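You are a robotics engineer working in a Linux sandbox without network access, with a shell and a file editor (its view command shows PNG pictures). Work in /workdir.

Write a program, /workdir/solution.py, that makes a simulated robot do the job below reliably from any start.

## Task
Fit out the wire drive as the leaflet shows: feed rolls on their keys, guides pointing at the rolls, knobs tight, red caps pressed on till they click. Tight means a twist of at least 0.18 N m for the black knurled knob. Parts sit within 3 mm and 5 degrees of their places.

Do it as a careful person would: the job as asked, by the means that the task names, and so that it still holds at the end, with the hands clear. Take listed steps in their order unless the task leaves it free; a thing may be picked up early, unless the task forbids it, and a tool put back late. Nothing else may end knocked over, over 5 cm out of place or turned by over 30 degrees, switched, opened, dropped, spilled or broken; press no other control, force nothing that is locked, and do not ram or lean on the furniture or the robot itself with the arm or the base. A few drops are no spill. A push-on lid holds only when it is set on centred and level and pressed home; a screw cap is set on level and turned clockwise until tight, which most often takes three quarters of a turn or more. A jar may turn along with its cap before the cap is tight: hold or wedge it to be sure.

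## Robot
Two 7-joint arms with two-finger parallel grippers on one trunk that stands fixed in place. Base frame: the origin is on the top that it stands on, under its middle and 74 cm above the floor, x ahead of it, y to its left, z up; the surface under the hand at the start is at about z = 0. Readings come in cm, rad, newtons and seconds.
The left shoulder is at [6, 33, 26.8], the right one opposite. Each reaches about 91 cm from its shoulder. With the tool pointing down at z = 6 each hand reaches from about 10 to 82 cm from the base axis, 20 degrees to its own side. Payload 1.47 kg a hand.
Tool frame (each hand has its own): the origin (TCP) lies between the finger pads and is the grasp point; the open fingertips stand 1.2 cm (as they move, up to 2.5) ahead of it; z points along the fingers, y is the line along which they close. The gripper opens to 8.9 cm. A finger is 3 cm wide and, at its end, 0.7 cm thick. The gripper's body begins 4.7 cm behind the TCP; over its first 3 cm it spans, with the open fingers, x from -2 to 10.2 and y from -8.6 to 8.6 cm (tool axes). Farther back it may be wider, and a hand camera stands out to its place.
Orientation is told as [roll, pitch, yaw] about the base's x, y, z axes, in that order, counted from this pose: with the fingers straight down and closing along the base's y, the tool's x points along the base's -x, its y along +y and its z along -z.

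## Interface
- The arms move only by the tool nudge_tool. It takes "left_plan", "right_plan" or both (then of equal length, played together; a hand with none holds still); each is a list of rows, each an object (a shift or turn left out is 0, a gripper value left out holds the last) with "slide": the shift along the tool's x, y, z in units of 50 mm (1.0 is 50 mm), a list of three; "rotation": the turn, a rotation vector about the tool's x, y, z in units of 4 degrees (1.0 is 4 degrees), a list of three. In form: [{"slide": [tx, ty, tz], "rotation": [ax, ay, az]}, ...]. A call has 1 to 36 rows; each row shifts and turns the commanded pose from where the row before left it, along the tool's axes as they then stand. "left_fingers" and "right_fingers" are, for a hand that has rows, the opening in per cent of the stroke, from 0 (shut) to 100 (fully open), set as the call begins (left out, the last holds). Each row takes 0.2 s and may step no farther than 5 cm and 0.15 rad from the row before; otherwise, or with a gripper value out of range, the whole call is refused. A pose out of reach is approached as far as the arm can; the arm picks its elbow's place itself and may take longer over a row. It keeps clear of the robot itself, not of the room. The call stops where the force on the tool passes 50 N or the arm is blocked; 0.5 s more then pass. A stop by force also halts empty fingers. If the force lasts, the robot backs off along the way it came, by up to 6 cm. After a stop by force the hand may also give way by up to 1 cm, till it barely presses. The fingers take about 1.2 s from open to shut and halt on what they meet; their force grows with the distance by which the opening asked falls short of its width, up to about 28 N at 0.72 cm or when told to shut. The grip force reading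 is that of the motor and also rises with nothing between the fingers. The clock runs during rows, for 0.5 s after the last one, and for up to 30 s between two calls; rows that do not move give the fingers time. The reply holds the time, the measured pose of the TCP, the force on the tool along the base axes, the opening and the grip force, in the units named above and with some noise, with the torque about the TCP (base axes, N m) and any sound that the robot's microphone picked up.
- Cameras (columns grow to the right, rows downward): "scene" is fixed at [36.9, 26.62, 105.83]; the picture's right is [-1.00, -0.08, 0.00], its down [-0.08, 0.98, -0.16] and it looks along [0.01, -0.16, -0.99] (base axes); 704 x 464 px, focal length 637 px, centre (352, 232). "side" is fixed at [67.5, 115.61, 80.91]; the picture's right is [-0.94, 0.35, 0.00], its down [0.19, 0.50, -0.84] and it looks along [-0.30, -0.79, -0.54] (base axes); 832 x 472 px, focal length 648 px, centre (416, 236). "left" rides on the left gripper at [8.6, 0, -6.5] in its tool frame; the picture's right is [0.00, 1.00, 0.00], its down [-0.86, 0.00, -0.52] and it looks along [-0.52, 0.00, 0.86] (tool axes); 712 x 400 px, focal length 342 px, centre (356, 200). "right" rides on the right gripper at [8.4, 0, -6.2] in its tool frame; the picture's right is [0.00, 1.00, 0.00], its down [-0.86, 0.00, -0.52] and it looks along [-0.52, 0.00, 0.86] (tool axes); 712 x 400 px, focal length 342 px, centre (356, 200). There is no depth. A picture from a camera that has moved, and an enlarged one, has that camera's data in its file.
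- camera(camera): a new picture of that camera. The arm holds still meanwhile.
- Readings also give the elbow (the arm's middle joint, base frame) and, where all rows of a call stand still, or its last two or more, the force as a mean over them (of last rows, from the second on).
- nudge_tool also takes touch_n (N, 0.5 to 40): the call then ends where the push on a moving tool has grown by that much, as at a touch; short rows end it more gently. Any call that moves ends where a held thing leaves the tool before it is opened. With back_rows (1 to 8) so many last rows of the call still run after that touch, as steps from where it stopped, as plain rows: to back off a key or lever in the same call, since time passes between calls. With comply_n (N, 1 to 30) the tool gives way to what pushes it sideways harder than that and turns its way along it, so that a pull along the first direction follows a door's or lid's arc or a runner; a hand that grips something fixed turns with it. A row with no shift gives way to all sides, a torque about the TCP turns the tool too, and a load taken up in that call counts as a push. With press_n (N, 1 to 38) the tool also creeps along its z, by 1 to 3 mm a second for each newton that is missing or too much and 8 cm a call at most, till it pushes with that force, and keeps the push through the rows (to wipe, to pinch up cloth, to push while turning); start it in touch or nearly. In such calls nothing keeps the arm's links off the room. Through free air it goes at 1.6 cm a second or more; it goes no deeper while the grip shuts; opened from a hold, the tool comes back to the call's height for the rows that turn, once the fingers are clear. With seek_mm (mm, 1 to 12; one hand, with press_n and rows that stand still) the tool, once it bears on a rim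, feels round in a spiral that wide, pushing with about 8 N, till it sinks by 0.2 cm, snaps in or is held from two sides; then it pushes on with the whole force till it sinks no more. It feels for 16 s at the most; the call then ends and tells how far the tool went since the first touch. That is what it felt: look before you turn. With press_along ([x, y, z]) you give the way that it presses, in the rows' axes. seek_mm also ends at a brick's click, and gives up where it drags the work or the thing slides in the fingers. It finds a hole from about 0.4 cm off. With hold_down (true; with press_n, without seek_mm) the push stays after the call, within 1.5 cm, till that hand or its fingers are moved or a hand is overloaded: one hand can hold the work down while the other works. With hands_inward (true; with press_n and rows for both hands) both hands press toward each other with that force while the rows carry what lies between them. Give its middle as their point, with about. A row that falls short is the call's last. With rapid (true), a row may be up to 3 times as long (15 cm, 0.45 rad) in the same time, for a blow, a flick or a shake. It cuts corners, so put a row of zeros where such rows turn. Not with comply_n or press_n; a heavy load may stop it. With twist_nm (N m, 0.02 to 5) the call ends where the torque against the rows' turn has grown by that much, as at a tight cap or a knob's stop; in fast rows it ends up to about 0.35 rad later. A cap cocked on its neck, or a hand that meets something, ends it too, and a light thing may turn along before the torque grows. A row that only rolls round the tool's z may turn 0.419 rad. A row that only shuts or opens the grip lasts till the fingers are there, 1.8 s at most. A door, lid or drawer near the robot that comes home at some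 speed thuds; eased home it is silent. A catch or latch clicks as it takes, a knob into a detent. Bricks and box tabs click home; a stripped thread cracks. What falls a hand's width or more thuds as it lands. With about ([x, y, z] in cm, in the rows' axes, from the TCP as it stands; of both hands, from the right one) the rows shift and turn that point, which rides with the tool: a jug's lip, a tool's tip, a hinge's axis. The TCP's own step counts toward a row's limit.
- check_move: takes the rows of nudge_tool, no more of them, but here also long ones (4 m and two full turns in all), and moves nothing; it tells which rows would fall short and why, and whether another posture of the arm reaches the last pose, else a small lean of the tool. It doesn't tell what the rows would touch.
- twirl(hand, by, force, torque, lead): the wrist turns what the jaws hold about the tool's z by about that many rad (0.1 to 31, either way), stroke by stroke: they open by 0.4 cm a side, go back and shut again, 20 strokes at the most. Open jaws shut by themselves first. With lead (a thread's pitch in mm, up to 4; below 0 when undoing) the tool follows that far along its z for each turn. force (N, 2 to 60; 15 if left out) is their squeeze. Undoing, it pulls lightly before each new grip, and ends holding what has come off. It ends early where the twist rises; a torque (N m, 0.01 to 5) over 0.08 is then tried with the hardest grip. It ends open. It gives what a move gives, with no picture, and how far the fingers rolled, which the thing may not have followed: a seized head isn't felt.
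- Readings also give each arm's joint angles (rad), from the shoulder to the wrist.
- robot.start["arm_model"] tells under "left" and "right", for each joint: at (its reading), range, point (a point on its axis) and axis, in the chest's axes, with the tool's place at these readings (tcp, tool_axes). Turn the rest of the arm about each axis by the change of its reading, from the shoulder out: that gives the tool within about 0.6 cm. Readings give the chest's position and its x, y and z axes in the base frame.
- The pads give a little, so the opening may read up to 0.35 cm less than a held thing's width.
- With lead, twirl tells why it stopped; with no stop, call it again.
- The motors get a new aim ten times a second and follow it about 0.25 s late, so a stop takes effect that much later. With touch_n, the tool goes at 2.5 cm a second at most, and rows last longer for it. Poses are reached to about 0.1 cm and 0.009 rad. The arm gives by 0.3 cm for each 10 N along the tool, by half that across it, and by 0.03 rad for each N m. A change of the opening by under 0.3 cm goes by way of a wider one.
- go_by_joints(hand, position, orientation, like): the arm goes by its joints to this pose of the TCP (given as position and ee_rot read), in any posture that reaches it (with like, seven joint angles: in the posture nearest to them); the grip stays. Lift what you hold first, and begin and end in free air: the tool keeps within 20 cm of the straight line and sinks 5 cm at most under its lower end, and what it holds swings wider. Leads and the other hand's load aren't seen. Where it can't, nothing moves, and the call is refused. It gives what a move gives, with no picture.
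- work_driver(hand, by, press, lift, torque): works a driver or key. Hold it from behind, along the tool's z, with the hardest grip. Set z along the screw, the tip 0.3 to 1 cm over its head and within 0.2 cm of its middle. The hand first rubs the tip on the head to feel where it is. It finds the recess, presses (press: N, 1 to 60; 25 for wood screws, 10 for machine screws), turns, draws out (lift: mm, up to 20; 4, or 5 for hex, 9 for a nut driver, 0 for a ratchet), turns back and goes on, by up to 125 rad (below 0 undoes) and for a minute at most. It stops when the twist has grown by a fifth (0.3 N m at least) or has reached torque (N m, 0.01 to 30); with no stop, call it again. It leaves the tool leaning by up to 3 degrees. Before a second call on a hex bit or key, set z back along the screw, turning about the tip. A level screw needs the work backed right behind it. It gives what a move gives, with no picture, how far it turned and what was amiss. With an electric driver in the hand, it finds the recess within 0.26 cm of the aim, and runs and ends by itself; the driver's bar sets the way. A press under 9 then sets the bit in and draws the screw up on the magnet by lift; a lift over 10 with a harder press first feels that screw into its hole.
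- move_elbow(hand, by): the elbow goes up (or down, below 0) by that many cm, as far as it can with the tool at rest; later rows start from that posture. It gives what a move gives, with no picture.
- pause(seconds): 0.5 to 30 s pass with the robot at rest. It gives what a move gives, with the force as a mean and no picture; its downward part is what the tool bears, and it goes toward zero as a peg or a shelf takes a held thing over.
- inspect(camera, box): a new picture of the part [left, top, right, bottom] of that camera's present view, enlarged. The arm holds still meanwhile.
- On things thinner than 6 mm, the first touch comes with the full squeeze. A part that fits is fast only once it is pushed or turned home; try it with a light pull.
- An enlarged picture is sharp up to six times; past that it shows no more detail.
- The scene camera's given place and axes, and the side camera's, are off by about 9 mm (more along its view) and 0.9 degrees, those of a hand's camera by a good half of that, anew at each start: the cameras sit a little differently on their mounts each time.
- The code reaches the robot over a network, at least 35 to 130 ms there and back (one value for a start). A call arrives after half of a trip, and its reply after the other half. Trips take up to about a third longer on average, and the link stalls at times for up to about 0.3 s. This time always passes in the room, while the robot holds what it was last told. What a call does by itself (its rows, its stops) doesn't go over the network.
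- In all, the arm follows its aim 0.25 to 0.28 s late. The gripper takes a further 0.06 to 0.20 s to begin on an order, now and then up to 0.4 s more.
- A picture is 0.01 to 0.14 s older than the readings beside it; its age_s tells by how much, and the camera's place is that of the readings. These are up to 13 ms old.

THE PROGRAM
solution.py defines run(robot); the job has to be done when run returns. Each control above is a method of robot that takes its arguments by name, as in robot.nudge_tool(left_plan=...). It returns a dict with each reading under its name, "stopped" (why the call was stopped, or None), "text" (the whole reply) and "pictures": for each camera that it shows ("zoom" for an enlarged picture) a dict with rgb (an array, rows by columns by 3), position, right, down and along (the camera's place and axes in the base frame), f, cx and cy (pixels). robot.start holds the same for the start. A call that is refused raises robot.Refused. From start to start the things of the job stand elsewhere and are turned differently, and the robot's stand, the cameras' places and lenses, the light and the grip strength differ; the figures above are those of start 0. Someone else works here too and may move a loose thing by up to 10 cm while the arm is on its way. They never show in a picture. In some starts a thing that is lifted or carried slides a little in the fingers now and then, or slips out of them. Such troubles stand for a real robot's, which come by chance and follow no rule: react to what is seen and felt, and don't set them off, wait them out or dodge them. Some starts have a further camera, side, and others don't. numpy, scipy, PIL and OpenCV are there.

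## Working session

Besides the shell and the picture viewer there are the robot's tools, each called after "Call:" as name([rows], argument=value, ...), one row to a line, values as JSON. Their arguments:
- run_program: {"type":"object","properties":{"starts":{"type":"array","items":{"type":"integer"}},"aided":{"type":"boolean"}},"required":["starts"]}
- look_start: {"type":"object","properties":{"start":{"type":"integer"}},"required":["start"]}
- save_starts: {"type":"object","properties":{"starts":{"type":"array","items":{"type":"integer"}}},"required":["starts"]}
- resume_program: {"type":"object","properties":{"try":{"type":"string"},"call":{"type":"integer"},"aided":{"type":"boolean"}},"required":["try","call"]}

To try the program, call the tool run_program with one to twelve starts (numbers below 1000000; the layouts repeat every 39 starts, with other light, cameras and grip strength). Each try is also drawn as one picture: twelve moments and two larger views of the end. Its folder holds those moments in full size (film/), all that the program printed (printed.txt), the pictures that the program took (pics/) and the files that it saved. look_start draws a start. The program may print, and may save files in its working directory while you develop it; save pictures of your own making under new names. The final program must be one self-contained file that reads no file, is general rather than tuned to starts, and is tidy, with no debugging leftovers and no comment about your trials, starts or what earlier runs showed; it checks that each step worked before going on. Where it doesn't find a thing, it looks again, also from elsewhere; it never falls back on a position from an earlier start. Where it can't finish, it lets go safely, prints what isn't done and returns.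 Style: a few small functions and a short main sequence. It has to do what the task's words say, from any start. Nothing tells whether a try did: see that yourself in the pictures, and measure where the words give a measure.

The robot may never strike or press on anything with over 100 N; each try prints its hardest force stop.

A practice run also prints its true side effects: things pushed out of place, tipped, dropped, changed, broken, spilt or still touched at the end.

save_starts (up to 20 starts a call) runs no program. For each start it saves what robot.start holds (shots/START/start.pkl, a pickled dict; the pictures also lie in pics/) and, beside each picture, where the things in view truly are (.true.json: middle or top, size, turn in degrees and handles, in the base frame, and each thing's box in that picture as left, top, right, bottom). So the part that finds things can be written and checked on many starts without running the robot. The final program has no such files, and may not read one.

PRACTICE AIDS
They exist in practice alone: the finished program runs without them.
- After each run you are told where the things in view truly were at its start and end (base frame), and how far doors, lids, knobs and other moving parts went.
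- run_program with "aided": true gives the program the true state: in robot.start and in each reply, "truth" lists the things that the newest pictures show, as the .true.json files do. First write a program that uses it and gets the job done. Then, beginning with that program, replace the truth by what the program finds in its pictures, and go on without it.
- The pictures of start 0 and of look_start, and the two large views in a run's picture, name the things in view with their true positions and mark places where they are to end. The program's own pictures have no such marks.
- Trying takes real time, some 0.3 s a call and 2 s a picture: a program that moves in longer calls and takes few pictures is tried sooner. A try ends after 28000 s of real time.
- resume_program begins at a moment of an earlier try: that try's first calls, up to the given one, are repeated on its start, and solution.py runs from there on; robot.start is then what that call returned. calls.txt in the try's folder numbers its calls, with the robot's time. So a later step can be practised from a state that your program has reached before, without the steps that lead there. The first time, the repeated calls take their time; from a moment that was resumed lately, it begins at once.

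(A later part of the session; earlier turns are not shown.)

```bash
cd /workdir; cat src/f_* src/g_* 
```

```text
# ---------------------------------------------------------------- the drive and its parts
# The drive's frame lies on its plate, with x from IN to OUT and y toward the motor.

PLATE = 7.8
TIGHT = 0.26  # N m on a knob, of which 0.18 are needed
TABLE_TOP = box(ORIGIN, (-200, 200), (-200, 200), (-50, 0))
SHAFTS = [pose(x, -1.9) for x in (-3.4, 3.4)]
AXLES = [pose(x, 1.9) for x in (-3.4, 3.4)]
SOCKETS = [pose(x) for x in (-7.8, 0, 7.8)]
DRIVE = Shape(*[(hole(0.75, 0.555, T @ pose(z=-0.07), 4), DARK) for T in SOCKETS],
              *[(lathe([(0, 0), (r, 0), (r, 0.2), (r - 0.02, 0.25), (r - 0.07, 0.27), (0, 0.27)], T), DARK)
                for r, posts in ((1.19, SHAFTS), (0.99, AXLES)) for T in posts], spacing=0.18)
RACK = pose(20, 7, -PLATE)
LEAN = pose(rx=-0.52)
# The leaflet's drawings: how far across and up the sheet, and how dark.
DRAWINGS = [(-15.3, 22.3, 2), (-5.2, 21.3, 1), (4.8, 21.3, 1), (15, 21.3, 1), (-15.3, 12.3, 1), (-5.2, 12.3, 1),
            (4.8, 10.5, 0.7), (-10, 4.3, 2), (10, 3, 2)]


def pins(drive):
    return ([post(drive @ T, 0.5, (0.3, 3.25)) for T in AXLES] + [post(drive @ T, 0.7, (0.3, 1.45)) for T in SHAFTS]
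            + [post(drive @ T, 0.3, (1.45, 2.6)) for T in SHAFTS])


@dataclass(eq=False)
class Kind:
    """A kind of part. Its frame lies in the middle of its foot, and x points to its nose or keyway."""
    name: str
    shape: Shape
    solids: list
    rests: list  # how it can lie on the table, upright first
    pinches: list  # where the pads may close along y, and the width there
    spins: int  # how many equal pinches there are round its z axis
    twins: int  # how many turns about its z axis fit the drive equally

    @property
    def size(self):
        """How far it stands out from its middle."""
        return norm(self.shape.points - Part(self, ORIGIN).middle, axis=1).max()

    def balls(self, T):
        """Points on its surface when it stands at T."""
        return np.pad(apply(T, self.shape.spots[::2]), ((0, 0), (0, 1)))


@dataclass(eq=False)
class Part:
    kind: Kind
    pose: np.ndarray
    quality: float = 1.0  # 0 for one that is in doubt
    leaning: bool = False

    @property
    def middle(self):
        return apply(self.pose, inv(self.kind.solids[0][0])[:3, 3])

    @property
    def foot(self):
        """The level of its lowest point."""
        return apply(self.pose, self.kind.shape.points)[:, 2].min()

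    def solids(self):
        return placed(self.kind.solids, self.pose)


def round_kind(name, tones, radius, height, pinch, profile, spins=24, twins=24):
    rests = [ORIGIN, pose(0, height / 2, radius, rx=pi / 2)] + [pose(z=height, rx=pi)] * (height > radius)
    return Kind(name, Shape((lathe(profile), tones)), [post(ORIGIN, radius, (0, height))], rests,
                [(pose(z=pinch), 2 * radius)], spins, twins)


def roll(name, tones, bore, **turns):
    profile = [(bore, 0.6), (bore, 0), (1.08, 0), (1.79, 0), (1.79, 1.19), (1.08, 1.19), (bore, 1.19), (bore, 0.6)]
    return round_kind(name, tones, 1.8, 1.2, 0.75, profile, **turns)


def guide(name, tone, *profiles, twins=1):
    """A block on its peg, with a nose or funnel ahead and behind."""
    ends = [(profile, pose(z=1.88, ry=side * pi / 2)) for profile, side in zip(profiles, (1, -1))]
    shape = Shape((brick(0.7, 0.5, (0, 1)), tone), (brick(0.99, 0.69, (1.01, 3.59)), tone),
                  *[(lathe(profile, T, 12), tone) for profile, T in ends])
    solids = [box(ORIGIN, (-1, 1), (-0.7, 0.7), (0, 3.6))] + [post(T, p[0][0] + 0.1, (1, p[-1][1])) for p, T in ends]
    rests = [ORIGIN, pose(0, 1.8, 0.7, rx=pi / 2), pose(0, -1.8, 0.7, rx=-pi / 2), pose(z=3.6, rx=pi)]
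    pinches = [(pose(z=2.0), 1.4), (pose(z=3.1), 1.4), (pose(z=3.1, rz=pi / 2), 2.0),
               (pose(z=1.8, rx=pi / 2), 3.6), (pose(z=1.8, rx=-pi / 2), 3.6)]
    return Kind(name, shape, solids, rests, pinches, 2, twins)


NOSE = [(0.4, 1), (0.4, 2.1), (0.16, 3), (0, 3)]
SHORT_NOSE = [(0.4, 1), (0.4, 1.3), (0.16, 2.2), (0, 2.2)]
FUNNEL = [(0.4, 1), (0.68, 2.2), (0, 2.2)]
FEED_ROLL = roll("feed roll", GREY, 0.76, spins=12, twins=1)
PRESSURE_ROLL = roll("pressure roll", [YELLOW, YELLOW, DARK, DARK, DARK, YELLOW, YELLOW], 0.56)
INLET = guide("green guide", GREEN, NOSE, FUNNEL)
MIDDLE = guide("white guide", GREY, SHORT_NOSE, SHORT_NOSE, twins=2)
OUTLET = guide("brass guide", YELLOW, NOSE)
KNOB = round_kind("knob", DARK, 1.3, 2.6, 1.85,
                  [(0, 0), (0.98, 0), (0.98, 1.1), (1.25, 1.1), (1.25, 2.4), (1.13, 2.6), (0, 2.6)])
CAP = round_kind("cap", RED, 0.9, 1.5, 0.8, [(0, 1), (0.55, 1), (0.55, 0), (0.9, 0), (0.9, 1.28), (0.7, 1.5), (0, 1.5)])
BRIDGE = Kind("bridge",
              Shape((brick(4.59, 0.89, (0, 1)), YELLOW), *[(hole(0.54, 0.54, pose(x, 0, 1)), DARK) for x in (-3.4, 3.4)]),
              [box(ORIGIN, (-4.6, 4.6), (-0.9, 0.9), (0, 1))], [ORIGIN, pose(0, 0.5, 0.9, rx=pi / 2)],
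              [(pose(x, 0, 0.7), 1.8) for x in (0, 2.75, -2.75)], 2, 2)
KINDS = [FEED_ROLL, PRESSURE_ROLL, INLET, MIDDLE, OUTLET, KNOB, BRIDGE, CAP]
# The leaflet's steps: each part, and where its foot comes to rest in the drive's frame.
JOB = ([(FEED_ROLL, T @ pose(z=0.28)) for T in SHAFTS] + [(PRESSURE_ROLL, T @ pose(z=0.28)) for T in AXLES]
       + [(INLET, SOCKETS[0] @ pose(z=-1)), (MIDDLE, SOCKETS[1] @ pose(z=-1)), (OUTLET, SOCKETS[2] @ pose(z=-1, rz=pi))]
       + [(KNOB, T @ pose(z=1.48)) for T in SHAFTS] + [(BRIDGE, pose(0, 1.9, 1.48))]
       + [(CAP, T @ pose(z=2.48)) for T in AXLES])


# ---------------------------------------------------------------- the bench

class Camera:
    """A camera whose pose is given with each look, since the one in its pictures is a little off."""

    def __init__(self, robot, name):
        self.robot, self.name, self.first = robot, name, View.of(robot.start["pictures"][name])

    def field(self, T):
        """What the camera takes in from the pose T."""
        return View(self.first.shade, T, self.first.f, self.first.centre)

    def look(self, T, point=None, half=3.0, blockers=()):
        """A new picture from the pose T, enlarged round the point if one is given."""
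        if point is None:
            return View.of(self.robot.camera(camera=self.name)["pictures"][self.name], T, blockers)
        view = self.field(T)
        size = view.size * np.clip(2 * half * view.scale(point) / view.size[1], 1 / 6, 1)
        corner = np.clip(view.project(point) - size / 2, 0, view.size - size)
        picture = self.robot.inspect(camera=self.name, box=[int(edge) for edge in (*corner, *(corner + size))])
        return View.of(picture["pictures"]["zoom"], T, blockers)


class Hand(Arm):
    """An arm with its camera, and what it holds."""

    def __init__(self, robot, name):
        super().__init__(robot, name)
        self.camera, self.hold, self.table = Camera(robot, name), None, None
        self.mount = inv(self.tool) @ self.camera.first.T

    @property
    def holding(self):
        return self.hold is not None and self.opening > self.hold.width - 0.5

    def look(self, point=None, half=3.0):
        return self.camera.look(self.tool @ self.mount, point, half, placed(finger_solids(self.opening), self.tool))

    def viewpoints(self, point, away, yaws, pitches):
        """Tool poses from which the camera looks at the point."""
        back = pose(*-apply(self.mount, (0, 0, away)))
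        return np.array([pose(*point, 0, pitch, yaw) @ DOWN @ back for yaw, pitch in product(yaws, pitches)])


class Bench:
    """What is known of the table and the things on it; one hand works there and the other stands aside."""

    def __init__(self, robot):
        self.scene, self.hand, self.other = Camera(robot, "scene"), Hand(robot, "left"), Hand(robot, "right")
        self.drive, self.leaflet, self.loose, self.fitted, self.doubtful = None, None, [], [], []
        self.chance = np.random.default_rng(0)

    def fixtures(self):
        """What stands fixed on the table, and the wall behind it. An unseen leaflet may stand anywhere in its row."""
        D = self.drive
        slope, width = (D @ pose(0, 9, -PLATE), 40) if self.leaflet is None else (self.leaflet, 21.5)
        return TRUNK + [box(D, (-10.8, 10.8), (-5, 5), (-1, 0)), box(D, (-9.6, 9.6), (-4.2, 4.2), (-PLATE, 0)),
                        box(D, (-11, 11), (-6, 6), (-PLATE, -7.1)), post(D @ pose(z=-3.9, rx=-pi / 2), 2.9, (4, 14)),
                        box(D @ RACK, (-5.2, 5.2), (-2.4, 2.4), (0, 1.3)),
                        box(slope @ LEAN, (-width, width), (-0.3, 15), (0, 31.5)),
                        box(D, (-200, 200), (42, 99), (-20, 200))]

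    def screens(self):
        """What may hide a loose part from the working hand's camera."""
        fitted = [solid for part in self.fitted for solid in part.solids()]
        return self.fixtures() + pins(self.drive) + fitted + self.hand.column + self.other.column

    def solids(self, but=None):
        """Everything that the working hand has to keep clear of, the table first."""
        parts = [solid for part in self.loose + self.fitted if part is not but for solid in part.solids()]
        return [TABLE_TOP] + self.fixtures() + pins(self.drive) + parts + self.other.solids()

    def missing(self):
        found = Counter(part.kind for part in self.loose + self.fitted if part.quality)
        return list(Counter(kind for kind, _ in JOB) - found)

    def swapped(self):
        """The bench as it would be with the other hand at work."""
        bench = copy(self)
        bench.hand, bench.other = self.other, self.hand
        return bench

    def travel(self, q):
        """Take the working arm to the joint angles; a posture that it fails to reach is shunned from then on."""
        hand = self.hand
        balls = hand_balls(hand.opening, hand.hold and hand.hold.balls())
        hand.shunned.append(q)
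        for _ in range(5):
            if all(hand.swing(via) for via in route(hand, hand.q, q, self.solids(), balls, self.chance)):
                hand.shunned.pop()
                return
        raise Failed(f"the {hand.name} arm does not take the posture that is needed")

    def visit(self, goals, costs=0.0):
        """Take the empty hand to the handiest of the goals; False if it can reach none."""
        hand, solids = self.hand, self.solids()
        cost, q = postures_for(hand, solids, goals, goals)
        cost = np.where(gap(solids + hand.guard, goals, hand_balls(hand.opening)) > 1.5, cost + costs, np.inf)
        for i in np.argsort(cost)[:min(3, np.isfinite(cost).sum())]:
            try:
                self.travel(q[i])
            except Failed as failure:
                note("Trying another way:", failure)
                continue
            hand.rest()
            return True
        return False

    def park(self):
        """Fold the working arm up over its foot, side on to the drive if there is room for that."""
        hand, solids = self.hand, self.solids()
        if hand.parked is None:
            q = np.array([[turn, *FOLDED, hand.q[6]] for turn in span(2.8, 0.1)])
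            tools = hand.forward(q)
            room = np.minimum(hand.link_gap(solids, q), gap(solids, tools, hand_balls(hand.opening)))
            facing = unit(tools[:, :2, 3] - hand.foot[:2, 3]) @ unit(self.drive[:2, 3] - hand.foot[:2, 3])
            hand.parked = q[np.argmin(np.abs(facing) + 0.2 * np.abs(q[:, 0] - hand.q[0]) - np.minimum(room, 2.5))]
        self.travel(hand.parked)

    def change_hands(self):
        self.park()
        self.hand, self.other = self.other, self.hand


# ---------------------------------------------------------------- finding the drive

def drive_guesses(view):
    """Poses at which the picture looks most like the plate, with its dark sockets and collars."""
    x, y = np.meshgrid(span(10, 0.25), span(4.25, 0.25))
    collars = np.hypot(np.abs(x) - 3.4, np.abs(y) - 1.9)
    sockets = (np.abs((x + 3.9) % 7.8 - 3.9) < 0.75) & (np.abs(y) < 0.56)
    pattern = cv2.GaussianBlur(np.float32(1 - sockets - (collars < 1.1) + 0.7 * (collars < 0.55)), (0, 0), 0.8)
    level = np.stack([*np.meshgrid(span(50, 0.25), span(50, 0.25)), np.zeros((401, 401))], -1)
    middle, guesses = view.onto(view.centre, PLATE), []
    for yaw in circle(45) / 2:
        T = pose(*middle, rz=yaw)
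        top = cv2.GaussianBlur(view.at(view.project(apply(T, level))).mean(2), (0, 0), 0.6)
        _, score, _, (column, row) = cv2.minMaxLoc(cv2.matchTemplate(top, pattern, cv2.TM_CCOEFF_NORMED))
        guesses.append((score, T @ pose(column * 0.25 - 40, row * 0.25 - 45.75)))
    guesses = [T for _, T in sorted(guesses, key=lambda guess: -guess[0])]
    return [T for i, T in enumerate(guesses) if all(apart(T, earlier) > 5 for earlier in guesses[:i])][:3]


def fit_drive(view, guess, doubt, spread):
    turns = [guess @ pose(rz=turn) for turn in span(0.08, 0.04)]
    shifts = grid(span(doubt, 0.25), span(doubt, 0.25), span(spread[2], 0.8))
    T = match(view.patch(guess[:3, 3], 12 + doubt, 5), DRIVE, turns, shifts, pins(guess))[0]
    return refine(view, DRIVE, T, spread, pins(T), reaches=(0.4, 0.3, 0.2, 0.1, 0.07, 0.05))


def find_drive(bench):
    """Look for the drive with the scene camera; draw the arms in and aside where they hide it."""
    scene = bench.scene
    for aside in (0, 12, -24, None):
        for guess in drive_guesses(scene.look(scene.first.T)):
            view = scene.look(scene.first.T, guess[:3, 3], 12)
            fit = max((fit_drive(view, guess @ pose(rz=turn), 0.75, (1, 1, 0, 0, 0, 0.1)) for turn in (0, pi)),
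                      key=lambda fit: fit.support)
            note("drive", fit.support)
            if fit.support > 0.5:
                return fit.pose
        for hand in (bench.hand, bench.other) if aside is not None else ():
            x, y = hand.tool[:2, 3] - hand.foot[:2, 3]
            inward = min(0, 28 - np.hypot(x, y))
            hand.glide(pose(*apply(pose(rz=np.arctan2(y, x)), (inward, aside, 3))) @ hand.tool, 1, touch_n=8)
    raise Failed("the drive was not found")


def fit_leaflet(view, drive):
    """The pose of the leaflet's foot at which its dark drawings best fit the picture, and how well they do."""
    sheet = grid(span(19.5, 1.5), [0], 14 + span(13.5, 1.5))
    ink = sum(dark * np.exp(-((sheet[:, 0] - x) / 4) ** 2 - ((sheet[:, 2] - z) / 2.7) ** 2) for x, z, dark in DRAWINGS)
    ink = unit(ink - ink.mean())
    best = drive @ pose(0, 19, -PLATE)
    grey, cm = view.shade.mean(2), view.scale(apply(best @ LEAN, (0, 0, 14)))
    grey[view.blocked([], 0)] = np.median(grey)
    darkness = np.clip(cv2.GaussianBlur(grey, (0, 0), 4 * cm) - cv2.GaussianBlur(grey, (0, 0), 0.9 * cm), -0.2, 0.4)
    for half, step, turn in ((21, 1.4, 0.45), (1.5, 0.3, 0.08)):
        tries = []
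        shifts = grid(span(half, step), span(0.7 * half, 0.7 * step), [0])
        for yaw in span(turn, turn / 7):
            points = apply(best @ pose(rz=yaw) @ LEAN, sheet) + (shifts @ best[:3, :3].T)[:, None]
            seen = cv2.remap(darkness, np.float32(view.project(points)), None, cv2.INTER_LINEAR)
            scores = unit(seen - seen.mean(1, keepdims=True)) @ ink
            tries.append((scores.max(), best @ pose(*shifts[scores.argmax()], rz=yaw)))
        score, best = max(tries, key=lambda tried: tried[0])
    return best @ pose(y=-0.9), score


def find_leaflet(bench):
    """Look for the leaflet behind the drive, so as to keep clear of it."""
    hand, fits, turns = bench.hand, [], span(0.6, 0.3)
    for across, away in ((0, 42), (-8, 48), (8, 48), (0, 36)):
        goals = hand.viewpoints(apply(bench.drive, (across, 24, 0)), away, yaw_of(bench.drive) + pi / 2 + turns,
                                (0, -0.2, 0.2))
        if bench.visit(goals, np.repeat(np.abs(turns), 3)):
            fits.append(fit_leaflet(hand.look(), bench.drive))
            note("leaflet", *fits[-1])
            if fits[-1][1] > 0.66 or any(apart(fits[-1][0], earlier) < 2.5 for earlier, _ in fits[:-1]):
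                return fits[-1][0]
    raise Failed("the leaflet was not found")


def calibrate(bench):
    """Look at the drive from all sides, and solve for the camera's place on the hand and the drive's pose."""
    hand, sights, leeway = bench.hand, [], span(0.45, 0.15)
    for n, yaw in enumerate(yaw_of(bench.drive) + pi / 2 + np.r_[circle(6), circle(6) + 0.5]):
        if n >= 6 and len(sights) >= 5:
            break
        seen = [fit.pose[:3, 3] for _, fit in sights]
        bench.drive[:2, 3] = np.mean(seen or [bench.drive[:3, 3]], 0)[:2]
        aim = bench.drive[:3, 3] + apply(pose(rz=yaw), (0, 3 * (-1) ** len(sights), 0))
        if bench.visit(hand.viewpoints(aim, 17.5, yaw + leeway, (0, 0.25)),
                       np.add.outer(3 * np.abs(leeway), (0, 0.5)).ravel()):
            view = hand.look(bench.drive[:3, 3], 7.5)
            fit = fit_drive(view, bench.drive, 3 if sights else 6, (1, 1, 2.4, 0.05, 0.05, 0.1))
            if fit.support > 0.6:
                sights.append((view, fit))
    if len(sights) < 4:
        raise Failed(f"the {hand.name} camera has not seen enough of the drive")

    def drive(x):
        return bench.drive @ pose(x[6], x[7], rz=x[8])

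    def errors(x):
        return np.concatenate([fit.errors(view, view.T @ inv(view.T @ pose(*x[:6])) @ drive(x)) for view, fit in sights])

    x = settle(errors, np.array([1, 1, 2, 0.03, 0.03, 0.03, 3, 3, 0.1]), 0.04, 12)
    note("calibration", x, np.median(np.abs(errors(x))), [round(fit.support, 2) for _, fit in sights])
    if np.median(np.abs(errors(x))) > 0.05:
        raise Failed(f"the {hand.name} camera's pictures of the drive disagree")
    hand.mount, bench.drive = hand.mount @ pose(*x[:6]), drive(x)
    return sights


def find_key(sights, shaft):
    """The angle at which the brass key stands on the shaft."""
    angles = circle(360)
    key = np.r_[grid([0.9], span(0.1, 0.05), (0.5, 0.7, 0.9)), grid((0.78, 0.85), span(0.1, 0.05), [1.1])]
    points = np.array([apply(shaft @ pose(rz=angle), key) for angle in angles])
    score, weight = 0.0, 0.1
    for view, fit in sights:
        r, _, b = view.at(view.project(apply(fit.pose, points))).mean(1).T
        x, y, _ = apply(inv(fit.pose @ shaft), view.eye)
        facing = np.cos(angles - np.arctan2(y, x)).clip(0) ** 2
        score, weight = score + facing * (r - b - np.median(r - b)), weight + facing
    score = ndimage.gaussian_filter1d(score / weight, 4, mode="wrap")
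    if score.max() < 0.2:
        raise Failed("a shaft's key was not found")
    return angles[score.argmax()]
```

```bash
cd /workdir; cat src/h_* 
```

```text
# ---------------------------------------------------------------- finding the parts

SURE, LIKELY = 0.63, 0.35  # the share of a part's edges that a picture has to bear out


def look_at_table(bench, point=None, half=3.0):
    """A picture of the working hand, with the colour of the open table in it."""
    hand = bench.hand
    view = hand.look(point, half)
    pixels = view.pixels()[::10, ::10]
    ground = view.onto(pixels, 0.05)
    free = ((np.abs(apply(inv(bench.drive), ground)[..., :2]) < (45, 28)).all(-1)
            & ~hidden(bench.screens() + view.blockers, view.eye, ground))
    if free.sum() > 100 or hand.table is None:
        colours = view.at(pixels)[free if free.sum() > 100 else free | True]
        hand.table = np.median(colours[:, 1]) + np.median(colours - colours[:, 1:2], 0)
    view.table = hand.table
    return view


def patches(view, screens, near):
    """Tone and place of each patch on the table that may be a part."""
    ground = view.onto(view.pixels(), 1.0)
    free = ~view.blocked(screens, 0.4) & (norm(ground - near, axis=-1) < 60) & (norm(ground - view.eye, axis=-1) < 65)
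    tones, cm = view.tones.copy(), view.scale(view.onto(view.centre, 0))
    blue = cv2.GaussianBlur(view.shade[..., 2] - view.shade[..., 0], (0, 0), 0.15 * cm)
    table = free * tones[TABLE] + 1e-3
    blue -= cv2.GaussianBlur(blue * table, (0, 0), 2 * cm) / cv2.GaussianBlur(table, (0, 0), 2 * cm)
    tones[GREY] = (blue > 0.06) * (tones[GREY] + tones[TABLE])
    for tone in range(TABLE):
        labels, _ = ndimage.label(ndimage.binary_opening((tones[tone] > 0.5) & free, iterations=1 + int(cm / 12)))
        for label, window in enumerate(ndimage.find_objects(labels), 1):
            points = ground[window][labels[window] == label]
            if 0.6 < len(points) / view.scale(points.mean(0)) ** 2 < 45:
                yield tone, points.mean(0)


def turned_about(view, part):
    """Whether the colours in the picture bear a guide out better when it is turned end for end."""
    if part.kind not in (INLET, OUTLET):
        return False
    shape, small, covers = part.kind.shape, view.patch(part.middle, 4.5, 12), []
    weight = (small.tones[shape.tones[0]] - 0.5) * ~small.blocked([], part.middle[2])
    for T in (part.pose, part.pose @ pose(rz=pi)):
        mask = np.zeros(weight.shape, np.uint8)
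        for quad in small.project(apply(T, shape.quads)):
            cv2.fillConvexPoly(mask, np.int32(quad.round()), 1)
        covers.append((weight * mask).sum())
    return covers[1] > covers[0]


def examine(view, kind, poses, doubt, screens, leaning=False):
    """The part of this kind that best fits the picture, within doubt of one of the poses."""
    middle, shape = Part(kind, poses[0]).middle, kind.shape
    around = middle + grid(span(4, 1), span(4, 1), [0.6])
    screens = [solid for solid in screens + view.blockers if hidden([solid], view.eye, around).any()]
    view = View(view.shade, view.T, view.f, view.centre, view.table, screens)
    small = view.patch(middle, doubt + kind.size + 1.5, 9)
    T, score = match(small, shape, poses, grid(span(doubt, 0.15), span(doubt, 0.15), [0]), (), 0.35)
    if score < 0.3:
        return Part(kind, T, 0.0)
    tip, turn = 0.2 * leaning, 0.2 * (kind.spins == 2 or abs(T[2, 2]) < 0.9)
    spread, reaches = (0.5, 0.5, tip, tip, tip, turn), (0.3, 0.2, 0.1, 0.06)
    fit = refine(view, shape, T, spread, reaches=reaches)
    if turned_about(view, Part(kind, fit.pose)):
        fit = refine(view, shape, fit.pose @ pose(rz=pi), spread, reaches=reaches)
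    faces = shape.seen(fit.pose, view.eye, screens)[1]
    u, v = np.clip(small.project(apply(fit.pose, shape.spots[faces])) + 0.5, 0, small.size - 1).astype(int).T
    tone = small.tones[shape.tones[faces], v, u].sum() / (faces.sum() + 1)
    shown = fit.count / shape.seen(fit.pose, view.eye)[0].sum()
    contrast = match(small, shape, [fit.pose], np.zeros((1, 3)))[1] / (0.6 if DARK in shape.tones else 0.3)
    note("  examined", kind.name, fit.pose, score, fit.support, tone, shown, contrast)
    return Part(kind, fit.pose, fit.support * min(1, tone / 0.6) * min(1, shown / 0.65) * min(1, contrast), leaning)


def leans(part):
    """Poses in which the part is tipped up to any side, with its lowest point on the same level."""
    for way, tilt in product(circle(8), (0.2, 0.45, 0.7)):
        hinge = pose(*part.middle, rz=way)
        T = hinge @ pose(rx=tilt) @ inv(hinge) @ part.pose
        yield pose(z=part.foot - Part(part.kind, T).foot) @ T


def identify(bench, view, kinds, point, level=0.0):
    """The part of one of these kinds that best fits the picture at the point: upright, lying or leaning on something."""
    screens, found = bench.screens(), []
    props = screens + [solid for part in bench.loose if norm(part.middle - point) > 0.1 for solid in part.solids()]
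    in_rack = (np.abs(apply(inv(bench.drive @ RACK), point)[:2]) < (5, 2)).all()

    def consider(part, handicap):
        balls = part.kind.balls(part.pose)
        afloat = part.leaning and (gap(props, ORIGIN, balls) > 0.4 or abs(part.foot - level) > 0.4)
        found.append((part.quality - handicap - (afloat or gap(screens, ORIGIN, balls) < -0.25 and not in_rack), part))

    for lying in range(1 if in_rack else 2):
        for kind in kinds if not found or max(score for score, _ in found) < 0.85 else ():
            for rest in kind.rests[1:] if lying else kind.rests[:1]:
                middle = Part(kind, rest).middle
                x, y, _ = view.onto(view.project(point), level + middle[2])
                yaws = circle(1 if kind.spins > 2 and abs(rest[2, 2]) > 0.9 else int(15 * kind.size))
                poses = [pose(x, y, level + 0.2 * in_rack, rz=yaw) @ pose(*-middle[:2]) @ rest for yaw in yaws]
                consider(examine(view, kind, poses, 1.5, screens), 0.07 * lying)
    for _, part in found[:] if not in_rack and max(score for score, _ in found) < 0.8 else ():
        if part.quality > LIKELY and distance(props, part.middle[None])[0] < part.kind.size + 0.5:
            part = examine(view, part.kind, list(leans(part)), 0.75, screens, True)
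            sight = (part.middle - view.eye) / (part.middle - view.eye)[2]
            consider(examine(view, part.kind, [pose(*sight * (level - part.foot)) @ part.pose], 0.15, screens, True), 0.12)
    quality, part = max(found, key=lambda one: one[0])
    return Part(part.kind, part.pose, quality, part.leaning)


def in_sight(view, screens, points):
    """Whether a part at each of the points would lie wholly in the picture, with its middle in the clear."""
    around = points[..., None, :] + grid((-2.5, 2.5), (-2.5, 2.5), [1])
    return view.shows(around).all(-1) & ~hidden(screens + view.blockers, view.eye, points)


def notice(bench):
    """Add the missing parts that the hand sees from where it is, after a closer look at each."""
    view = look_at_table(bench)
    guesses = [([kind for kind in KINDS if (kind.shape.tones == tone).mean() > 0.1], point)
               for tone, point in patches(view, bench.screens(), bench.drive[:3, 3])]
    guesses += [((INLET, MIDDLE, OUTLET), slot) for slot in apply(bench.drive @ RACK, grid((-4, 0, 4), [0], [2]))]
    for kinds, point in guesses:
        known = [solid for part in bench.loose for solid in part.solids()]
        if (set(kinds) & set(bench.missing()) and distance(known, point[None])[0] > 0.3
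                and in_sight(view, bench.screens(), point)):
            part = identify(bench, look_at_table(bench, point, 1.5 + max(kind.size for kind in kinds)), kinds, point)
            if part.quality > LIKELY and part.kind in bench.missing() and distance(known, part.middle[None])[0] > 0.3:
                note("found", part.kind.name, part.pose, part.quality)
                (bench.loose if part.quality > SURE else bench.doubtful).append(part)


def search(bench, near=None, views=12):
    """Look over the table, each time where most is still unseen and first near the given point, till all is found."""
    hand, screens = bench.hand, bench.screens()
    points = apply(bench.drive, grid(span(46, 2), span(32, 2) - 4, [0.8 - PLATE]))
    points = points[distance(screens, points) > 0.8]
    unseen = np.exp(-(norm(points - bench.drive[:3, 3], axis=1) / 30) ** 2)
    if near is not None:
        unseen += 10 * np.exp(-(norm(points[:, :2] - near[:2], axis=1) / 12) ** 2)
    neighbours = np.exp(-(norm(points[:, None] - points, axis=2) / 8) ** 2)

    def seen_from(tool):
        view, blockers = hand.camera.field(tool @ hand.mount), screens + placed(finger_solids(hand.opening), tool)
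        return in_sight(view, blockers, points) & (norm(points - view.eye, axis=1) < 45)

    for _ in range(views):
        if not bench.missing():
            return
        best = (neighbours @ unseen).argmax()
        goals = hand.viewpoints(points[best], 30, circle(8) + bench.chance.random(), (0.55, 0.25, -0.1))
        gains = np.array([unseen[seen_from(goal)].sum() for goal in goals])
        if bench.visit(goals, -5 * gains / (gains.max() + 1e-9)):
            notice(bench)
            unseen[seen_from(hand.tool)] *= 0.2
        unseen *= 1 - 0.5 * neighbours[best]


def search_plate(bench):
    """Look from three sides for a missing part that has fallen on the drive's plate or on the rolls there."""
    hand, screens = bench.hand, bench.screens()
    points = apply(bench.drive, grid(span(9, 2.25), span(4.4, 2.2), (0.6, 2.1)))
    points = points[(distance(screens, points) > 0.4) & (distance(screens, points - (0, 0, 0.7)) < 0)]
    for yaw in yaw_of(bench.drive) + pi / 2 + circle(3):
        if bench.missing() and bench.visit(hand.viewpoints(bench.drive[:3, 3], 24, yaw + span(0.9, 0.3), (0.4, 0.55))):
            view = look_at_table(bench, bench.drive[:3, 3], 9)
            found = [identify(bench, view, bench.missing(), point, point[2] - 0.6)
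                     for point in points[in_sight(view, screens, points)]]
            part = max(found, key=lambda part: part.quality, default=None)
            if part and part.quality > SURE:
                note("found on the plate", part.kind.name, part.pose, part.quality)
                bench.loose.append(part)


def find_keyway(view, T):
    """A feed roll's pose with x toward its keyway, a quarter turn from the stamp; one without a stamp lies face down."""
    over = pose(z=1.2, rx=pi)
    T = T if T[2, 2] > 0 else T @ over
    angles, letters = circle(360), grid(span(0.66, 0.03), span(0.2, 0.04) - 1.24, [1.19])
    stamp = view.at(view.project(np.array([apply(T @ pose(rz=angle), letters) for angle in angles])))
    stamp = stamp.mean(2).reshape(360, -1, 11)
    score = (ndimage.grey_closing(stamp, (1, 7, 5)) - stamp - 0.08).clip(0, 0.12).mean((1, 2))
    note("keyway", score.max())
    if score.max() < 0.016:
        return T @ over
    return T @ pose(rz=angles[ndimage.gaussian_filter1d(score, 2, mode="wrap").argmax()])
```

```bash
cd /workdir; cat src/i_* 
```

```text
# ---------------------------------------------------------------- planning a transfer

PLAY = 0.6  # how much wider than a part the fingers open round it
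LIFT, DROP = 1.3, 4.5  # how far the hand goes straight up or down where it takes a part, and where it leaves it
TILTS = [0] + [side * tilt for tilt in (0.25, 0.52, 0.79, 1.05, 1.3, pi / 2, 2.1, 2.36) for side in (1, -1)]


@dataclass
class Transfer:
    """A way of taking a part to a goal: the tool's pose in the part's frame, and the postures at both ends."""
    hand: Hand
    kind: Kind
    grasp: np.ndarray
    width: float
    goal: np.ndarray
    pick: np.ndarray
    place: np.ndarray
    cost: float

    def balls(self):
        """The part as it rides on the tool."""
        return self.kind.balls(inv(self.grasp))


def on_drive(T):
    return T[2, 3] > PLATE - 2


def lift_for(T):
    return DROP if on_drive(T) else LIFT


def grasps(kind):
    """Cost, width and tool poses of each way to hold the part, the plainest first."""
    ways = []
    for (rank, (pinch, width)), tilt, aside in product(enumerate(kind.pinches), TILTS, (0, 0.6, -0.6, 1.1, -1.1)):
        tool = pinch @ pose(ry=tilt) @ DOWN @ pose(aside, 0, 0.45 - fingertip(width))
        ways.append((0.8 * rank + 4 * abs(tilt) + 1.5 * abs(aside), width,
                     np.array([pose(rz=spin) for spin in circle(kind.spins)]) @ tool))
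    return sorted(ways, key=lambda way: way[0])


def backed_off(tool, rise, length=6.0):
    """The tool so far on its way out from the work: straight up by rise, then back along itself."""
    return pose(z=min(rise, length)) @ tool @ pose(z=min(0, rise - length))


def crowding(solids, tools, rise, width):
    """The cost of having the hand so near other things on its way out from each of the tool poses.

    Fingers that close on a part should stand level with each other.
    """
    cost, fingers, slope = np.full(len(tools), np.inf), finger_balls(width + PLAY), np.abs(tools[:, 2, 1]) * (width > 0)
    free = len(tools) and (slope < 0.5) & (gap([TABLE_TOP], tools, hand_balls(width)) > 0.12)
    if np.any(free):
        way = np.array([backed_off(tools[free], rise, length) for length in (0, 0.3, 0.6, 1, 1.5, 2, 3, 4.5, 6)])
        room = np.minimum(gap(solids[1:], way, fingers), gap(solids, way, BODY) - 0.3).min(0)
        cost[free] = np.where(room > 0.08, 3 * np.maximum(0, 0.8 - room), np.inf)
    return cost + 15 * slope


def plan_transfer(bench, part, goals):
    """The best way to take the part straight to one of the goals, or None."""
    hand, kind, solids, best, lowest = bench.hand, part.kind, bench.solids(part), None, np.inf
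    poses, rises = [part.pose, *goals], [lift_for(part.pose)] + [DROP] * len(goals)
    unfit = np.where(np.subtract.outer(range(kind.spins), range(kind.spins)) % (kind.spins // kind.twins), np.inf, 0)

    def totals(costs):
        return costs[0][:, None] + costs[1:, None] + unfit

    for plainness, width, tools in grasps(kind)[:1 if kind is KNOB and on_drive(goals[0]) else None]:
        if plainness > lowest - 1.5:
            break
        costs, postures = np.full((len(poses), kind.spins), np.inf), np.zeros((len(poses), kind.spins, 7))
        for cost, T, rise in zip(costs, poses, rises):
            if T is part.pose or np.isfinite(costs[0]).any():
                cost[:] = crowding(solids + hand.guard + placed(kind.solids[1:], T), T @ tools, rise, width)
        eyes = (backed_off(part.pose @ tools, rises[0]) @ hand.mount)[:, :3, 3]
        costs[0] += 3 * hidden(bench.screens(), part.middle + (0, 0, 0.5), eyes)
        for cost, q, T, rise in zip(costs, postures, poses, rises):
            free = np.isfinite(cost)
            if free.any() and np.isfinite(totals(costs)).any():
                effort, q[free] = postures_for(hand, solids, T @ tools[free], backed_off(T @ tools[free], rise))
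                cost[free] += effort
        total = plainness + totals(costs)
        n, i, k = np.unravel_index(total.argmin(), total.shape)
        if total.min() < lowest:
            lowest = total.min()
            best = Transfer(hand, kind, tools[i], width, goals[n] @ tools[k] @ inv(tools[i]), postures[0, i],
                            postures[n + 1, k], lowest + 5 * (not on_drive(goals[n])))
    return best


def free_spot(bench):
    """A place on the table with room all round, within easy reach."""
    points = apply(bench.drive, grid(span(32, 2), span(16, 2), [-PLATE]))
    room = distance(bench.solids()[1:] + bench.hand.guard, points[:, None] + [(0, 0, 1), (0, 0, 10)], 15)
    reach = np.abs(norm(points - bench.hand.foot[:3, 3], axis=1) - 40)
    return points[np.argmax(np.minimum(room, (8, 15)).sum(1) - 0.2 * reach)]


def plan(bench, part, goal):
    """A transfer straight to the goal, or else to a free spot where the part is easier to take, upright if it can be."""
    kind, spot = part.kind, free_spot(bench)
    turned = [pose(*spot, rz=turn) for turn in circle(6) + bench.chance.random()]
    lying = [T @ rest for rest in kind.rests if abs(rest[2, 2]) < 0.5 for T in turned]
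    exact = not part.leaning and (kind is not FEED_ROLL or part.pose[2, 2] > 0.9)
    return (exact and plan_transfer(bench, part, [goal]) or plan_transfer(bench, part, turned) or plan_transfer(
        bench, part, [T for T in lying if plan_transfer(bench, Part(kind, T), [goal])] or lying))


def carrying_cost(bench, part, transfer):
    """How much the way between the transfer's two ends speaks against it: a part is best carried low."""
    hand, balls = bench.hand, hand_balls(transfer.width, transfer.balls())
    try:
        way = route(hand, transfer.pick, transfer.place, bench.solids(part), balls, bench.chance)
    except Failed:
        return 30
    way = np.array([transfer.pick, *way])
    return 0.15 * max(0, hand.forward(np.linspace(way[:-1], way[1:], 6))[..., 2, 3].max() - 25)


def choose(bench, parts, goal):
    """The handiest of the parts and the transfer for it, if any; with the other hand where that does much better."""
    best, lowest = (parts[0], None), np.inf
    for (trial, handicap), part in product(((bench, 0), (bench.swapped(), 2)), parts):
        transfer = plan(trial, part, goal) if lowest > 4.5 else None
        cost = transfer.cost + handicap + carrying_cost(trial, part, transfer) if transfer else np.inf
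        if cost < lowest:
            best, lowest = (part, transfer), cost
    return best


def plan_put_down(bench, hold):
    """Give what the hand holds a new goal, at a free spot on the table."""
    spot, solids = free_spot(bench), bench.solids()
    goals = np.array([pose(*spot, rz=turn) @ rest for rest in hold.kind.rests for turn in circle(12)])
    tools = goals @ hold.grasp
    effort, q = postures_for(bench.hand, solids, tools, backed_off(tools, DROP))
    cost = effort + crowding(solids + bench.hand.guard, tools, DROP, hold.width) + 10 * (goals[:, 2, 2] < 0.9)
    if np.isinf(cost).all():
        raise Failed(f"there is nowhere to put the {hold.kind.name} down")
    hold.goal, hold.place = goals[cost.argmin()], q[cost.argmin()]


def ways_out(part, solids):
    """Shifts along the table that take the part into more room, the best first and one for each direction."""
    shifts = np.array([[apply(pose(rz=angle), (length, 0, 0)) for length in (3, 5, 7)] for angle in circle(24)])
    ways = np.array([pose(*shift * share) for shift in shifts.reshape(-1, 3) for share in np.linspace(0, 1, 8)])
    room = gap(solids, ways, part.kind.balls(part.pose)).reshape(24, 3, 8)
    merit = (room[..., -1] - room[..., 0] - (0.3, 0.5, 0.7)) * (room.min(2) > np.minimum(room[..., 0] - 0.1, 0.2))
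    return [shifts[i, merit[i].argmax()] for i in np.argsort(-merit.max(1)) if merit[i].max() > 0]


def plan_drag(bench, part):
    """The tool's pose with a corner of the shut fingers on the part, the posture above it, and a shift; or None.

    A tall part is touched behind its middle, so that it does not tip.
    """
    hand, heights, around = bench.hand, part.kind.balls(part.pose)[:, 2], bench.solids(part)
    solids, behind = around + grown(hand.guard, 0.25), 0.8 * (np.ptp(heights) > 2)
    tilts, asides, yaws = grid(TILTS[:7], (0, 0.5, -0.5), circle(24)).T
    for roll in (0, 0.6, -0.6, 0.9, -0.9):
        tips = np.array([pose(ry=tilt, rz=yaw) @ DOWN @ pose(rx=roll)
                         @ pose(1.4 * np.sign(tilt) + aside, -0.7 * np.sign(roll), -fingertip(0))
                         for tilt, aside, yaw in zip(tilts, asides, yaws)])
        for shift in ways_out(part, solids[1:]):
            tools = pose(*(part.middle - behind * unit(shift))[:2], heights.max()) @ tips
            cost = 4 * np.abs(tilts) + 4 * np.abs(asides) + crowding(solids, tools, LIFT, 0)
            for share in (0.25, 0.5, 0.75, 1):
                cost[cost < np.inf] += crowding(solids, pose(*shift * share) @ tools[cost < np.inf], LIFT, 0) / 4
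            best = np.argsort(cost)[:min(60, np.isfinite(cost).sum())]
            if len(best):
                effort, q = postures_for(hand, around, tools[best], backed_off(tools[best], LIFT))
                effort += cost[best] + postures_for(hand, around, pose(*shift) @ tools[best], tools[best])[0]
                if np.isfinite(effort).any():
                    return tools[best[effort.argmin()]], q[effort.argmin()], shift
    return None
```

```bash
cd /workdir; cat src/j_* 
```

```text
# ---------------------------------------------------------------- handling the parts

def withdraw(hand, rise):
    """Leave the work: straight up, then back along the tool."""
    tool = hand.tool
    hand.move(backed_off(tool, rise, rise), 0.5, touch_n=12)
    hand.move(backed_off(tool, rise))


def measure(bench, part):
    """Bring the pose of the part, and those of its neighbours, up to date from just above it; False if it lies oddly."""
    kind, screens, view = part.kind, bench.screens(), look_at_table(bench)
    for other in bench.loose:
        if other is not part and apart(other.pose, part.pose) < 10 and in_sight(view, screens, other.middle):
            seen = examine(view, other.kind, [other.pose], 0.6, screens, other.leaning)
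            other.pose = seen.pose if seen.quality > SURE else other.pose
    view = look_at_table(bench, part.middle, kind.size + 1.5)
    seen = examine(view, kind, [part.pose], 1.0, screens, part.leaning)
    if seen.quality < 0.8:
        other = identify(bench, view, [kind], part.middle, part.foot * on_drive(part.pose))
        seen = other if other.quality > seen.quality + 0.1 else seen
    note("measured", seen.quality, seen.pose, "was", part.pose, true_near(kind, seen.pose))
    clear = seen.quality > SURE - 0.1
    if seen.quality < LIKELY or not clear and on_drive(part.pose):
        bench.loose.remove(part)
        raise Failed(f"the {kind.name} is not where it was seen")
    part.pose, part.leaning = seen.pose, seen.leaning
    if kind is FEED_ROLL and abs(part.pose[2, 2]) > 0.9 and not part.leaning:
        part.pose = find_keyway(view, part.pose)
    return clear


def drag(bench, part):
    """Put the shut fingertips on a part that is too hemmed in or lies too oddly to be gripped, and slide it clear."""
    way = plan_drag(bench, part)
    if not way:
        bench.change_hands()
        way = plan_drag(bench, part)
    if not way:
        part.quality = 0
        raise Failed(f"the {part.kind.name} lies where the hands cannot get at it")
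    hand, (tool, q, shift), planned = bench.hand, way, part.middle
    hand.grip(0)
    bench.travel(q)
    hand.rest()
    measure(bench, part)
    if norm(part.middle - planned) > 1:
        return
    tool = pose(*part.middle - planned) @ tool
    note("drag", tool, shift)
    hand.shunned.append(q)
    if not hand.glide(backed_off(tool, LIFT, LIFT), 0.5, touch_n=4):
        hand.glide(pose(z=-1) @ tool, 0.15, touch_n=2)
    if apart(hand.tool, tool) < 3:
        hand.glide(pose(*shift) @ hand.tool, 0.25, press_n=3, press_along=hand.down)
    bench.loose.remove(part)
    withdraw(hand, LIFT)
    search(bench, part.middle + shift)


def approach(bench, kind, goal):
    """Bring the open hand over a part of this kind, with a plan that fits what it sees there; None if it had to drag."""
    parts = sorted((part for part in bench.loose if part.kind is kind), key=lambda part: not part.quality)
    if not parts:
        raise Failed(f"no {kind.name} has been found")
    for _ in range(5):
        part, transfer = choose(bench, parts, goal)
        if transfer is None:
            return drag(bench, part)
        note("plan", transfer.hand.name, transfer.cost, part.pose @ transfer.grasp, inv(bench.drive) @ transfer.goal)
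        hand = transfer.hand
        if hand is not bench.hand:
            bench.change_hands()
        hand.grip(transfer.width + PLAY)
        bench.travel(transfer.pick)
        hand.rest()
        planned, parts = part.pose, [part]
        if not measure(bench, part):
            return drag(bench, part)
        solids = bench.solids(part) + hand.guard
        if (apart(planned, part.pose) < 1.5 and norm(turn_of(inv(planned) @ part.pose)) < 0.15 and
                crowding(solids, (part.pose @ transfer.grasp)[None], lift_for(part.pose), transfer.width)[0] < np.inf):
            return part, transfer
    raise Failed(f"the {kind.name} could not be measured")


def take(bench, part, transfer):
    """Grip the part and lift it."""
    hand, tool, rise = bench.hand, part.pose @ transfer.grasp, lift_for(part.pose)
    bench.loose.remove(part)
    touched = hand.glide(backed_off(tool, rise, rise), touch_n=5) or hand.glide(tool, 0.3, touch_n=4)
    arrived = not touched and apart(hand.tool, tool) < 0.35
    if arrived:
        hand.grip(0)
    if not arrived or abs(hand.opening - transfer.width) > 0.3:
        hand.shunned.append(transfer.pick)
        hand.grip(max(hand.opening, transfer.width) + PLAY)
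        withdraw(hand, rise)
        raise Failed(f"the fingers did not get the {part.kind.name}")
    x, _, z = (inv(tool) @ hand.tool)[:3, 3]
    transfer.grasp = transfer.grasp @ pose(x, 0, z)
    hand.hold = transfer
    withdraw(hand, rise)


def check_hold(hand):
    """See how the part sits in the fingers, and allow for it if it has slid; returns by how much it has."""
    hold, shape = hand.hold, hand.hold.kind.shape
    expected, pads = hand.tool @ inv(hold.grasp), hand.tool @ pose(z=fingertip(hold.width) - 0.45)
    middle = Part(hold.kind, expected).middle
    view = hand.look(middle, hold.kind.size + 1.5)
    small, fit = view.patch(middle, hold.kind.size + 2.5, 14), Fit(expected, -1)
    sunk, anywhere = grid([0], [0], span(0.5, 0.05) - 0.5), grid(span(1.2, 0.1), [0], span(1.2, 0.1)) @ pads[:3, :3].T
    for shifts, swing, handicap in ((np.zeros((1, 3)), 0, 0), (sunk, 0, 0.02), (anywhere, 0.6, 0.18)):
        if fit.support + handicap < 0.95:
            swings = [pads @ pose(ry=angle) @ inv(pads) @ expected for angle in span(swing, 0.06)]
            spread = 0.04 + swing / 3, 0.04, 0.1 + swing / 3, 0.01, 0.02 + swing / 8, 0.02
            other = refine(view, shape, match(small, shape, swings, shifts)[0], spread, axes=pads)
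            note("held", other.support, fit.count, inv(pads) @ other.pose @ inv(expected) @ pads, true_near(hold.kind, expected), middle)
            fit = other if other.support > fit.support + handicap else fit
    moved = view.project(apply(fit.pose, shape.spots)) - view.project(apply(expected, shape.spots))
    slid = norm(moved, axis=1).max() / view.scale(middle)
    note("slid", slid)
    if slid > 0.15:
        hold.grasp = inv(fit.pose) @ hand.tool
    return slid


def carry(bench):
    """Take what the hand holds to just above its goal."""
    hand, hold = bench.hand, bench.hand.hold
    bench.travel(hold.place)
    hand.move(pose(z=DROP) @ hold.goal @ hold.grasp)
    if not hand.holding:
        raise Failed(f"the {hold.kind.name} has slipped out")
    if check_hold(hand) > 0.15:
        hand.move(pose(z=DROP) @ hold.goal @ hold.grasp, touch_n=6)


def lower(hand):
    """Bring the part down till it touches; returns how far above its goal it then stands."""
    tool = hand.hold.goal @ hand.hold.grasp
    hand.move(pose(z=3.3) @ tool, touch_n=6)
    hand.glide(pose(z=-0.4) @ tool, 0.15, touch_n=5 if on_drive(hand.hold.goal) else 2)
    note("lowered", inv(hand.hold.goal) @ hand.tool @ inv(hand.hold.grasp))
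    return hand.tool[2, 3] - tool[2, 3]


def release(bench):
    """Let go of the part at its goal."""
    hand, hold = bench.hand, bench.hand.hold
    hand.grip(hold.width + PLAY)
    (bench.fitted if on_drive(hold.goal) else bench.loose).append(Part(hold.kind, hold.goal))
    hand.hold = None
    withdraw(hand, DROP)


def put_down(bench):
    """Set what the hand holds on its goal on the table."""
    carry(bench)
    lower(bench.hand)
    release(bench)


def insert(hand):
    """Lower the part onto its pin or into its socket, feeling for the way in if it meets the rim."""
    hold = hand.hold
    seat, height = (hold.goal @ hold.grasp)[2, 3], lower(hand)
    rim = {KNOB: 0.9, CAP: 0.5}.get(hold.kind, 0.2)
    if height > rim:
        hand.nudge([{}] * 2, press_n=10, seek_mm=3, press_along=hand.down)
        note("sought", inv(hold.goal) @ hand.tool @ inv(hold.grasp))
    if hand.tool[2, 3] - seat > rim + 0.15 or not hand.holding:
        withdraw(hand, DROP)
        raise Failed(f"the {hold.kind.name} did not go in")


def mount(bench):
    """Set what the hand holds on the drive; a knob gets a first turn, to start it on its thread."""
    hand = bench.hand
    carry(bench)
    hand.heard = ""
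    insert(hand)
    if hand.hold.kind is KNOB:
        hand.call("twirl", hand=hand.name, by=6, force=25, torque=TIGHT, lead=1.0)
    release(bench)


def hover(bench, tools):
    """Take the empty hand to just above the handiest of the tool poses; returns that pose, or None."""
    if bench.visit(pose(z=3) @ tools):
        return min(tools, key=lambda tool: norm(turn_of(inv(tool) @ bench.hand.tool)))
    return None


def twirl(hand, way, **options):
    """Turn a knob on its thread, down (1) or up (-1), till something stops that; returns what did."""
    for _ in range(5):
        stopped = hand.call("twirl", hand=hand.name, by=31 * way, lead=1.0 * way, **options)
        if stopped:
            return stopped
    return ""


def screw_home(bench, knob):
    """Screw the knob down; True once it is on its seat and takes more than the twist that is asked for.

    The hands take turns where a wrist has no room. A knob that jams on the way is undone again.
    """
    (_, width, tools), height = grasps(KNOB)[0], 0.5
    for _ in range(6):
        hand = bench.hand
        hand.grip(width + PLAY)
        tool = hover(bench, knob.pose @ tools)
        if tool is not None and not hand.glide(pose(z=height) @ tool, 0.3, touch_n=6):
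            hand.shunned.append(hand.q)
            tight = "torque" in twirl(hand, 1, force=25, torque=TIGHT)
            height = hand.tool[2, 3] - tool[2, 3]
            note("twirled", height, hand.q)
            if tight and height > 0.45:
                twirl(hand, -1, force=40)
            hand.grip(width + PLAY)
            withdraw(hand, DROP)
            if tight:
                hand.shunned.pop()
                return height <= 0.45
        bench.change_hands()
    return False


def press_home(bench, cap):
    """Push on the cap with the shut fingertips; True if it has clicked."""
    hand = bench.hand
    hand.grip(0)
    tool = hover(bench, np.array([cap.pose @ pose(z=1.5 + fingertip(0), rz=yaw) @ DOWN for yaw in circle(12)]))
    if tool is None:
        raise Failed("the cap is out of reach")
    hand.glide(tool, 0.3, touch_n=3)
    for force in (15, 25, 35):
        hand.nudge([{}] * 10, press_n=force)
        if "snap" in hand.heard:
            break
    height = hand.tool[2, 3] - tool[2, 3]
    note("pressed", height, hand.heard)
    withdraw(hand, DROP)
    return "snap" in hand.heard and abs(height) < 0.3


def seen_home(bench, part):
    """Whether a picture shows the part on its seat; one that leaves a doubt is followed by others from elsewhere."""
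    hand, shape, solids = bench.hand, part.kind.shape, bench.solids(part)[1:]
    for yaw in [None, *circle(3)]:
        if yaw is None or bench.visit(hand.viewpoints(part.middle, 16, yaw + span(0.6, 0.3), (0.1, 0.35))):
            view = look_at_table(bench, part.middle, part.kind.size + 1.5)
            fit = refine(view, shape, part.pose, (0.05, 0.05, 0.1, 0, 0, 0), solids)
            note("seated", fit.support, fit.count, inv(part.pose) @ fit.pose, true_near(part.kind, part.pose), part.middle)
            if fit.support > SURE and apart(fit.pose, part.pose) < 0.3 and not turned_about(view, part):
                return True
    return False


def secure(bench):
    """Make sure of the part that was set on last: screw a knob down, press a cap on, look at any other."""
    part = bench.fitted[-1]
    if not {KNOB: screw_home, CAP: press_home}.get(part.kind, seen_home)(bench, part):
        bench.loose.append(bench.fitted.pop())
        raise Failed(f"the {part.kind.name} is not home")


def free_hand(bench):
    """Put down what the hand still holds, or let go of it where it is if it does not come away."""
    hand = bench.hand
    if hand.holding and hand.glide(pose(z=1) @ hand.tool, 0.3, touch_n=10) and hand.holding:
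        bench.loose.append(Part(hand.hold.kind, hand.tool @ inv(hand.hold.grasp)))
        hand.grip(hand.hold.width + PLAY)
        hand.hold = None
        withdraw(hand, DROP)
    if hand.holding:
        plan_put_down(bench, hand.hold)
        put_down(bench)
    hand.hold = None


def recover(bench, kind):
    """After a failed step: put down what is still held, and find again what is lost, or what looks most like it."""
    near, bench.doubtful = bench.hand.tool[:3, 3], []
    free_hand(bench)
    search(bench, near)
    search_plate(bench)
    if bench.missing():
        bench.change_hands()
        search(bench, near)
    likely = [part for part in bench.doubtful if part.kind is kind and kind in bench.missing()]
    if likely:
        bench.loose.append(max(likely, key=lambda part: part.quality + 0.2 * bench.chance.random()))


def fit(bench, kind, goal):
    """One step of the leaflet, tried till it has worked."""
    count, failed = len(bench.fitted), False
    for _ in range(12):
        try:
            if failed:
                recover(bench, kind)
            failed, found = False, len(bench.fitted) == count and approach(bench, kind, goal)
            if found:
                take(bench, *found)
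                (mount if on_drive(found[1].goal) else put_down)(bench)
            if len(bench.fitted) > count:
                return secure(bench)
        except Failed as failure:
            print(f"Trying again: {failure}.")
            note("FAILED", failure)
            failed = True
    raise Failed(f"the {kind.name} could not be fitted")


def survey(bench):
    """Find the drive, its keys and the leaflet; returns each part's goal in the leaflet's order."""
    bench.drive = find_drive(bench)
    bench.hand, bench.other = sorted((bench.hand, bench.other), key=lambda hand: apart(hand.foot, bench.drive))
    for _ in range(2):
        bench.change_hands()
        sights = calibrate(bench)
    keys = [find_key(sights, shaft) for shaft in SHAFTS]
    note("keys", np.degrees(keys), bench.drive)
    bench.leaflet = find_leaflet(bench)
    return [(kind, bench.drive @ seat @ pose(rz=key)) for (kind, seat), key in zip_longest(JOB, keys, fillvalue=0)]


def prepare(bench):
    """Survey the bench, afresh if that fails, and look for the parts; returns the steps."""
    for _ in range(3):
        try:
            steps = survey(bench)
            search(bench)
            return steps
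        except Failed as failure:
            print(f"Looking again: {failure}.")
    raise Failed("the work could not be made out")


def stand_clear(bench):
    """Put down whatever is still held, and take the hand away."""
    try:
        free_hand(bench)
        if bench.drive is not None:
            bench.park()
    except Failed as failure:
        print(f"The hand is not clear: {failure}.")


def run(robot):
    bench = Bench(robot)
    try:
        for kind, goal in prepare(bench):
            note("=====", len(bench.fitted), kind.name)
            fit(bench, kind, goal)
        print("The drive is fitted out.")
    except Failed as failure:
        print(f"Stopped: {failure}. Not fitted: {', '.join(kind.name for kind, _ in JOB[len(bench.fitted):])}.")
    stand_clear(bench)
```

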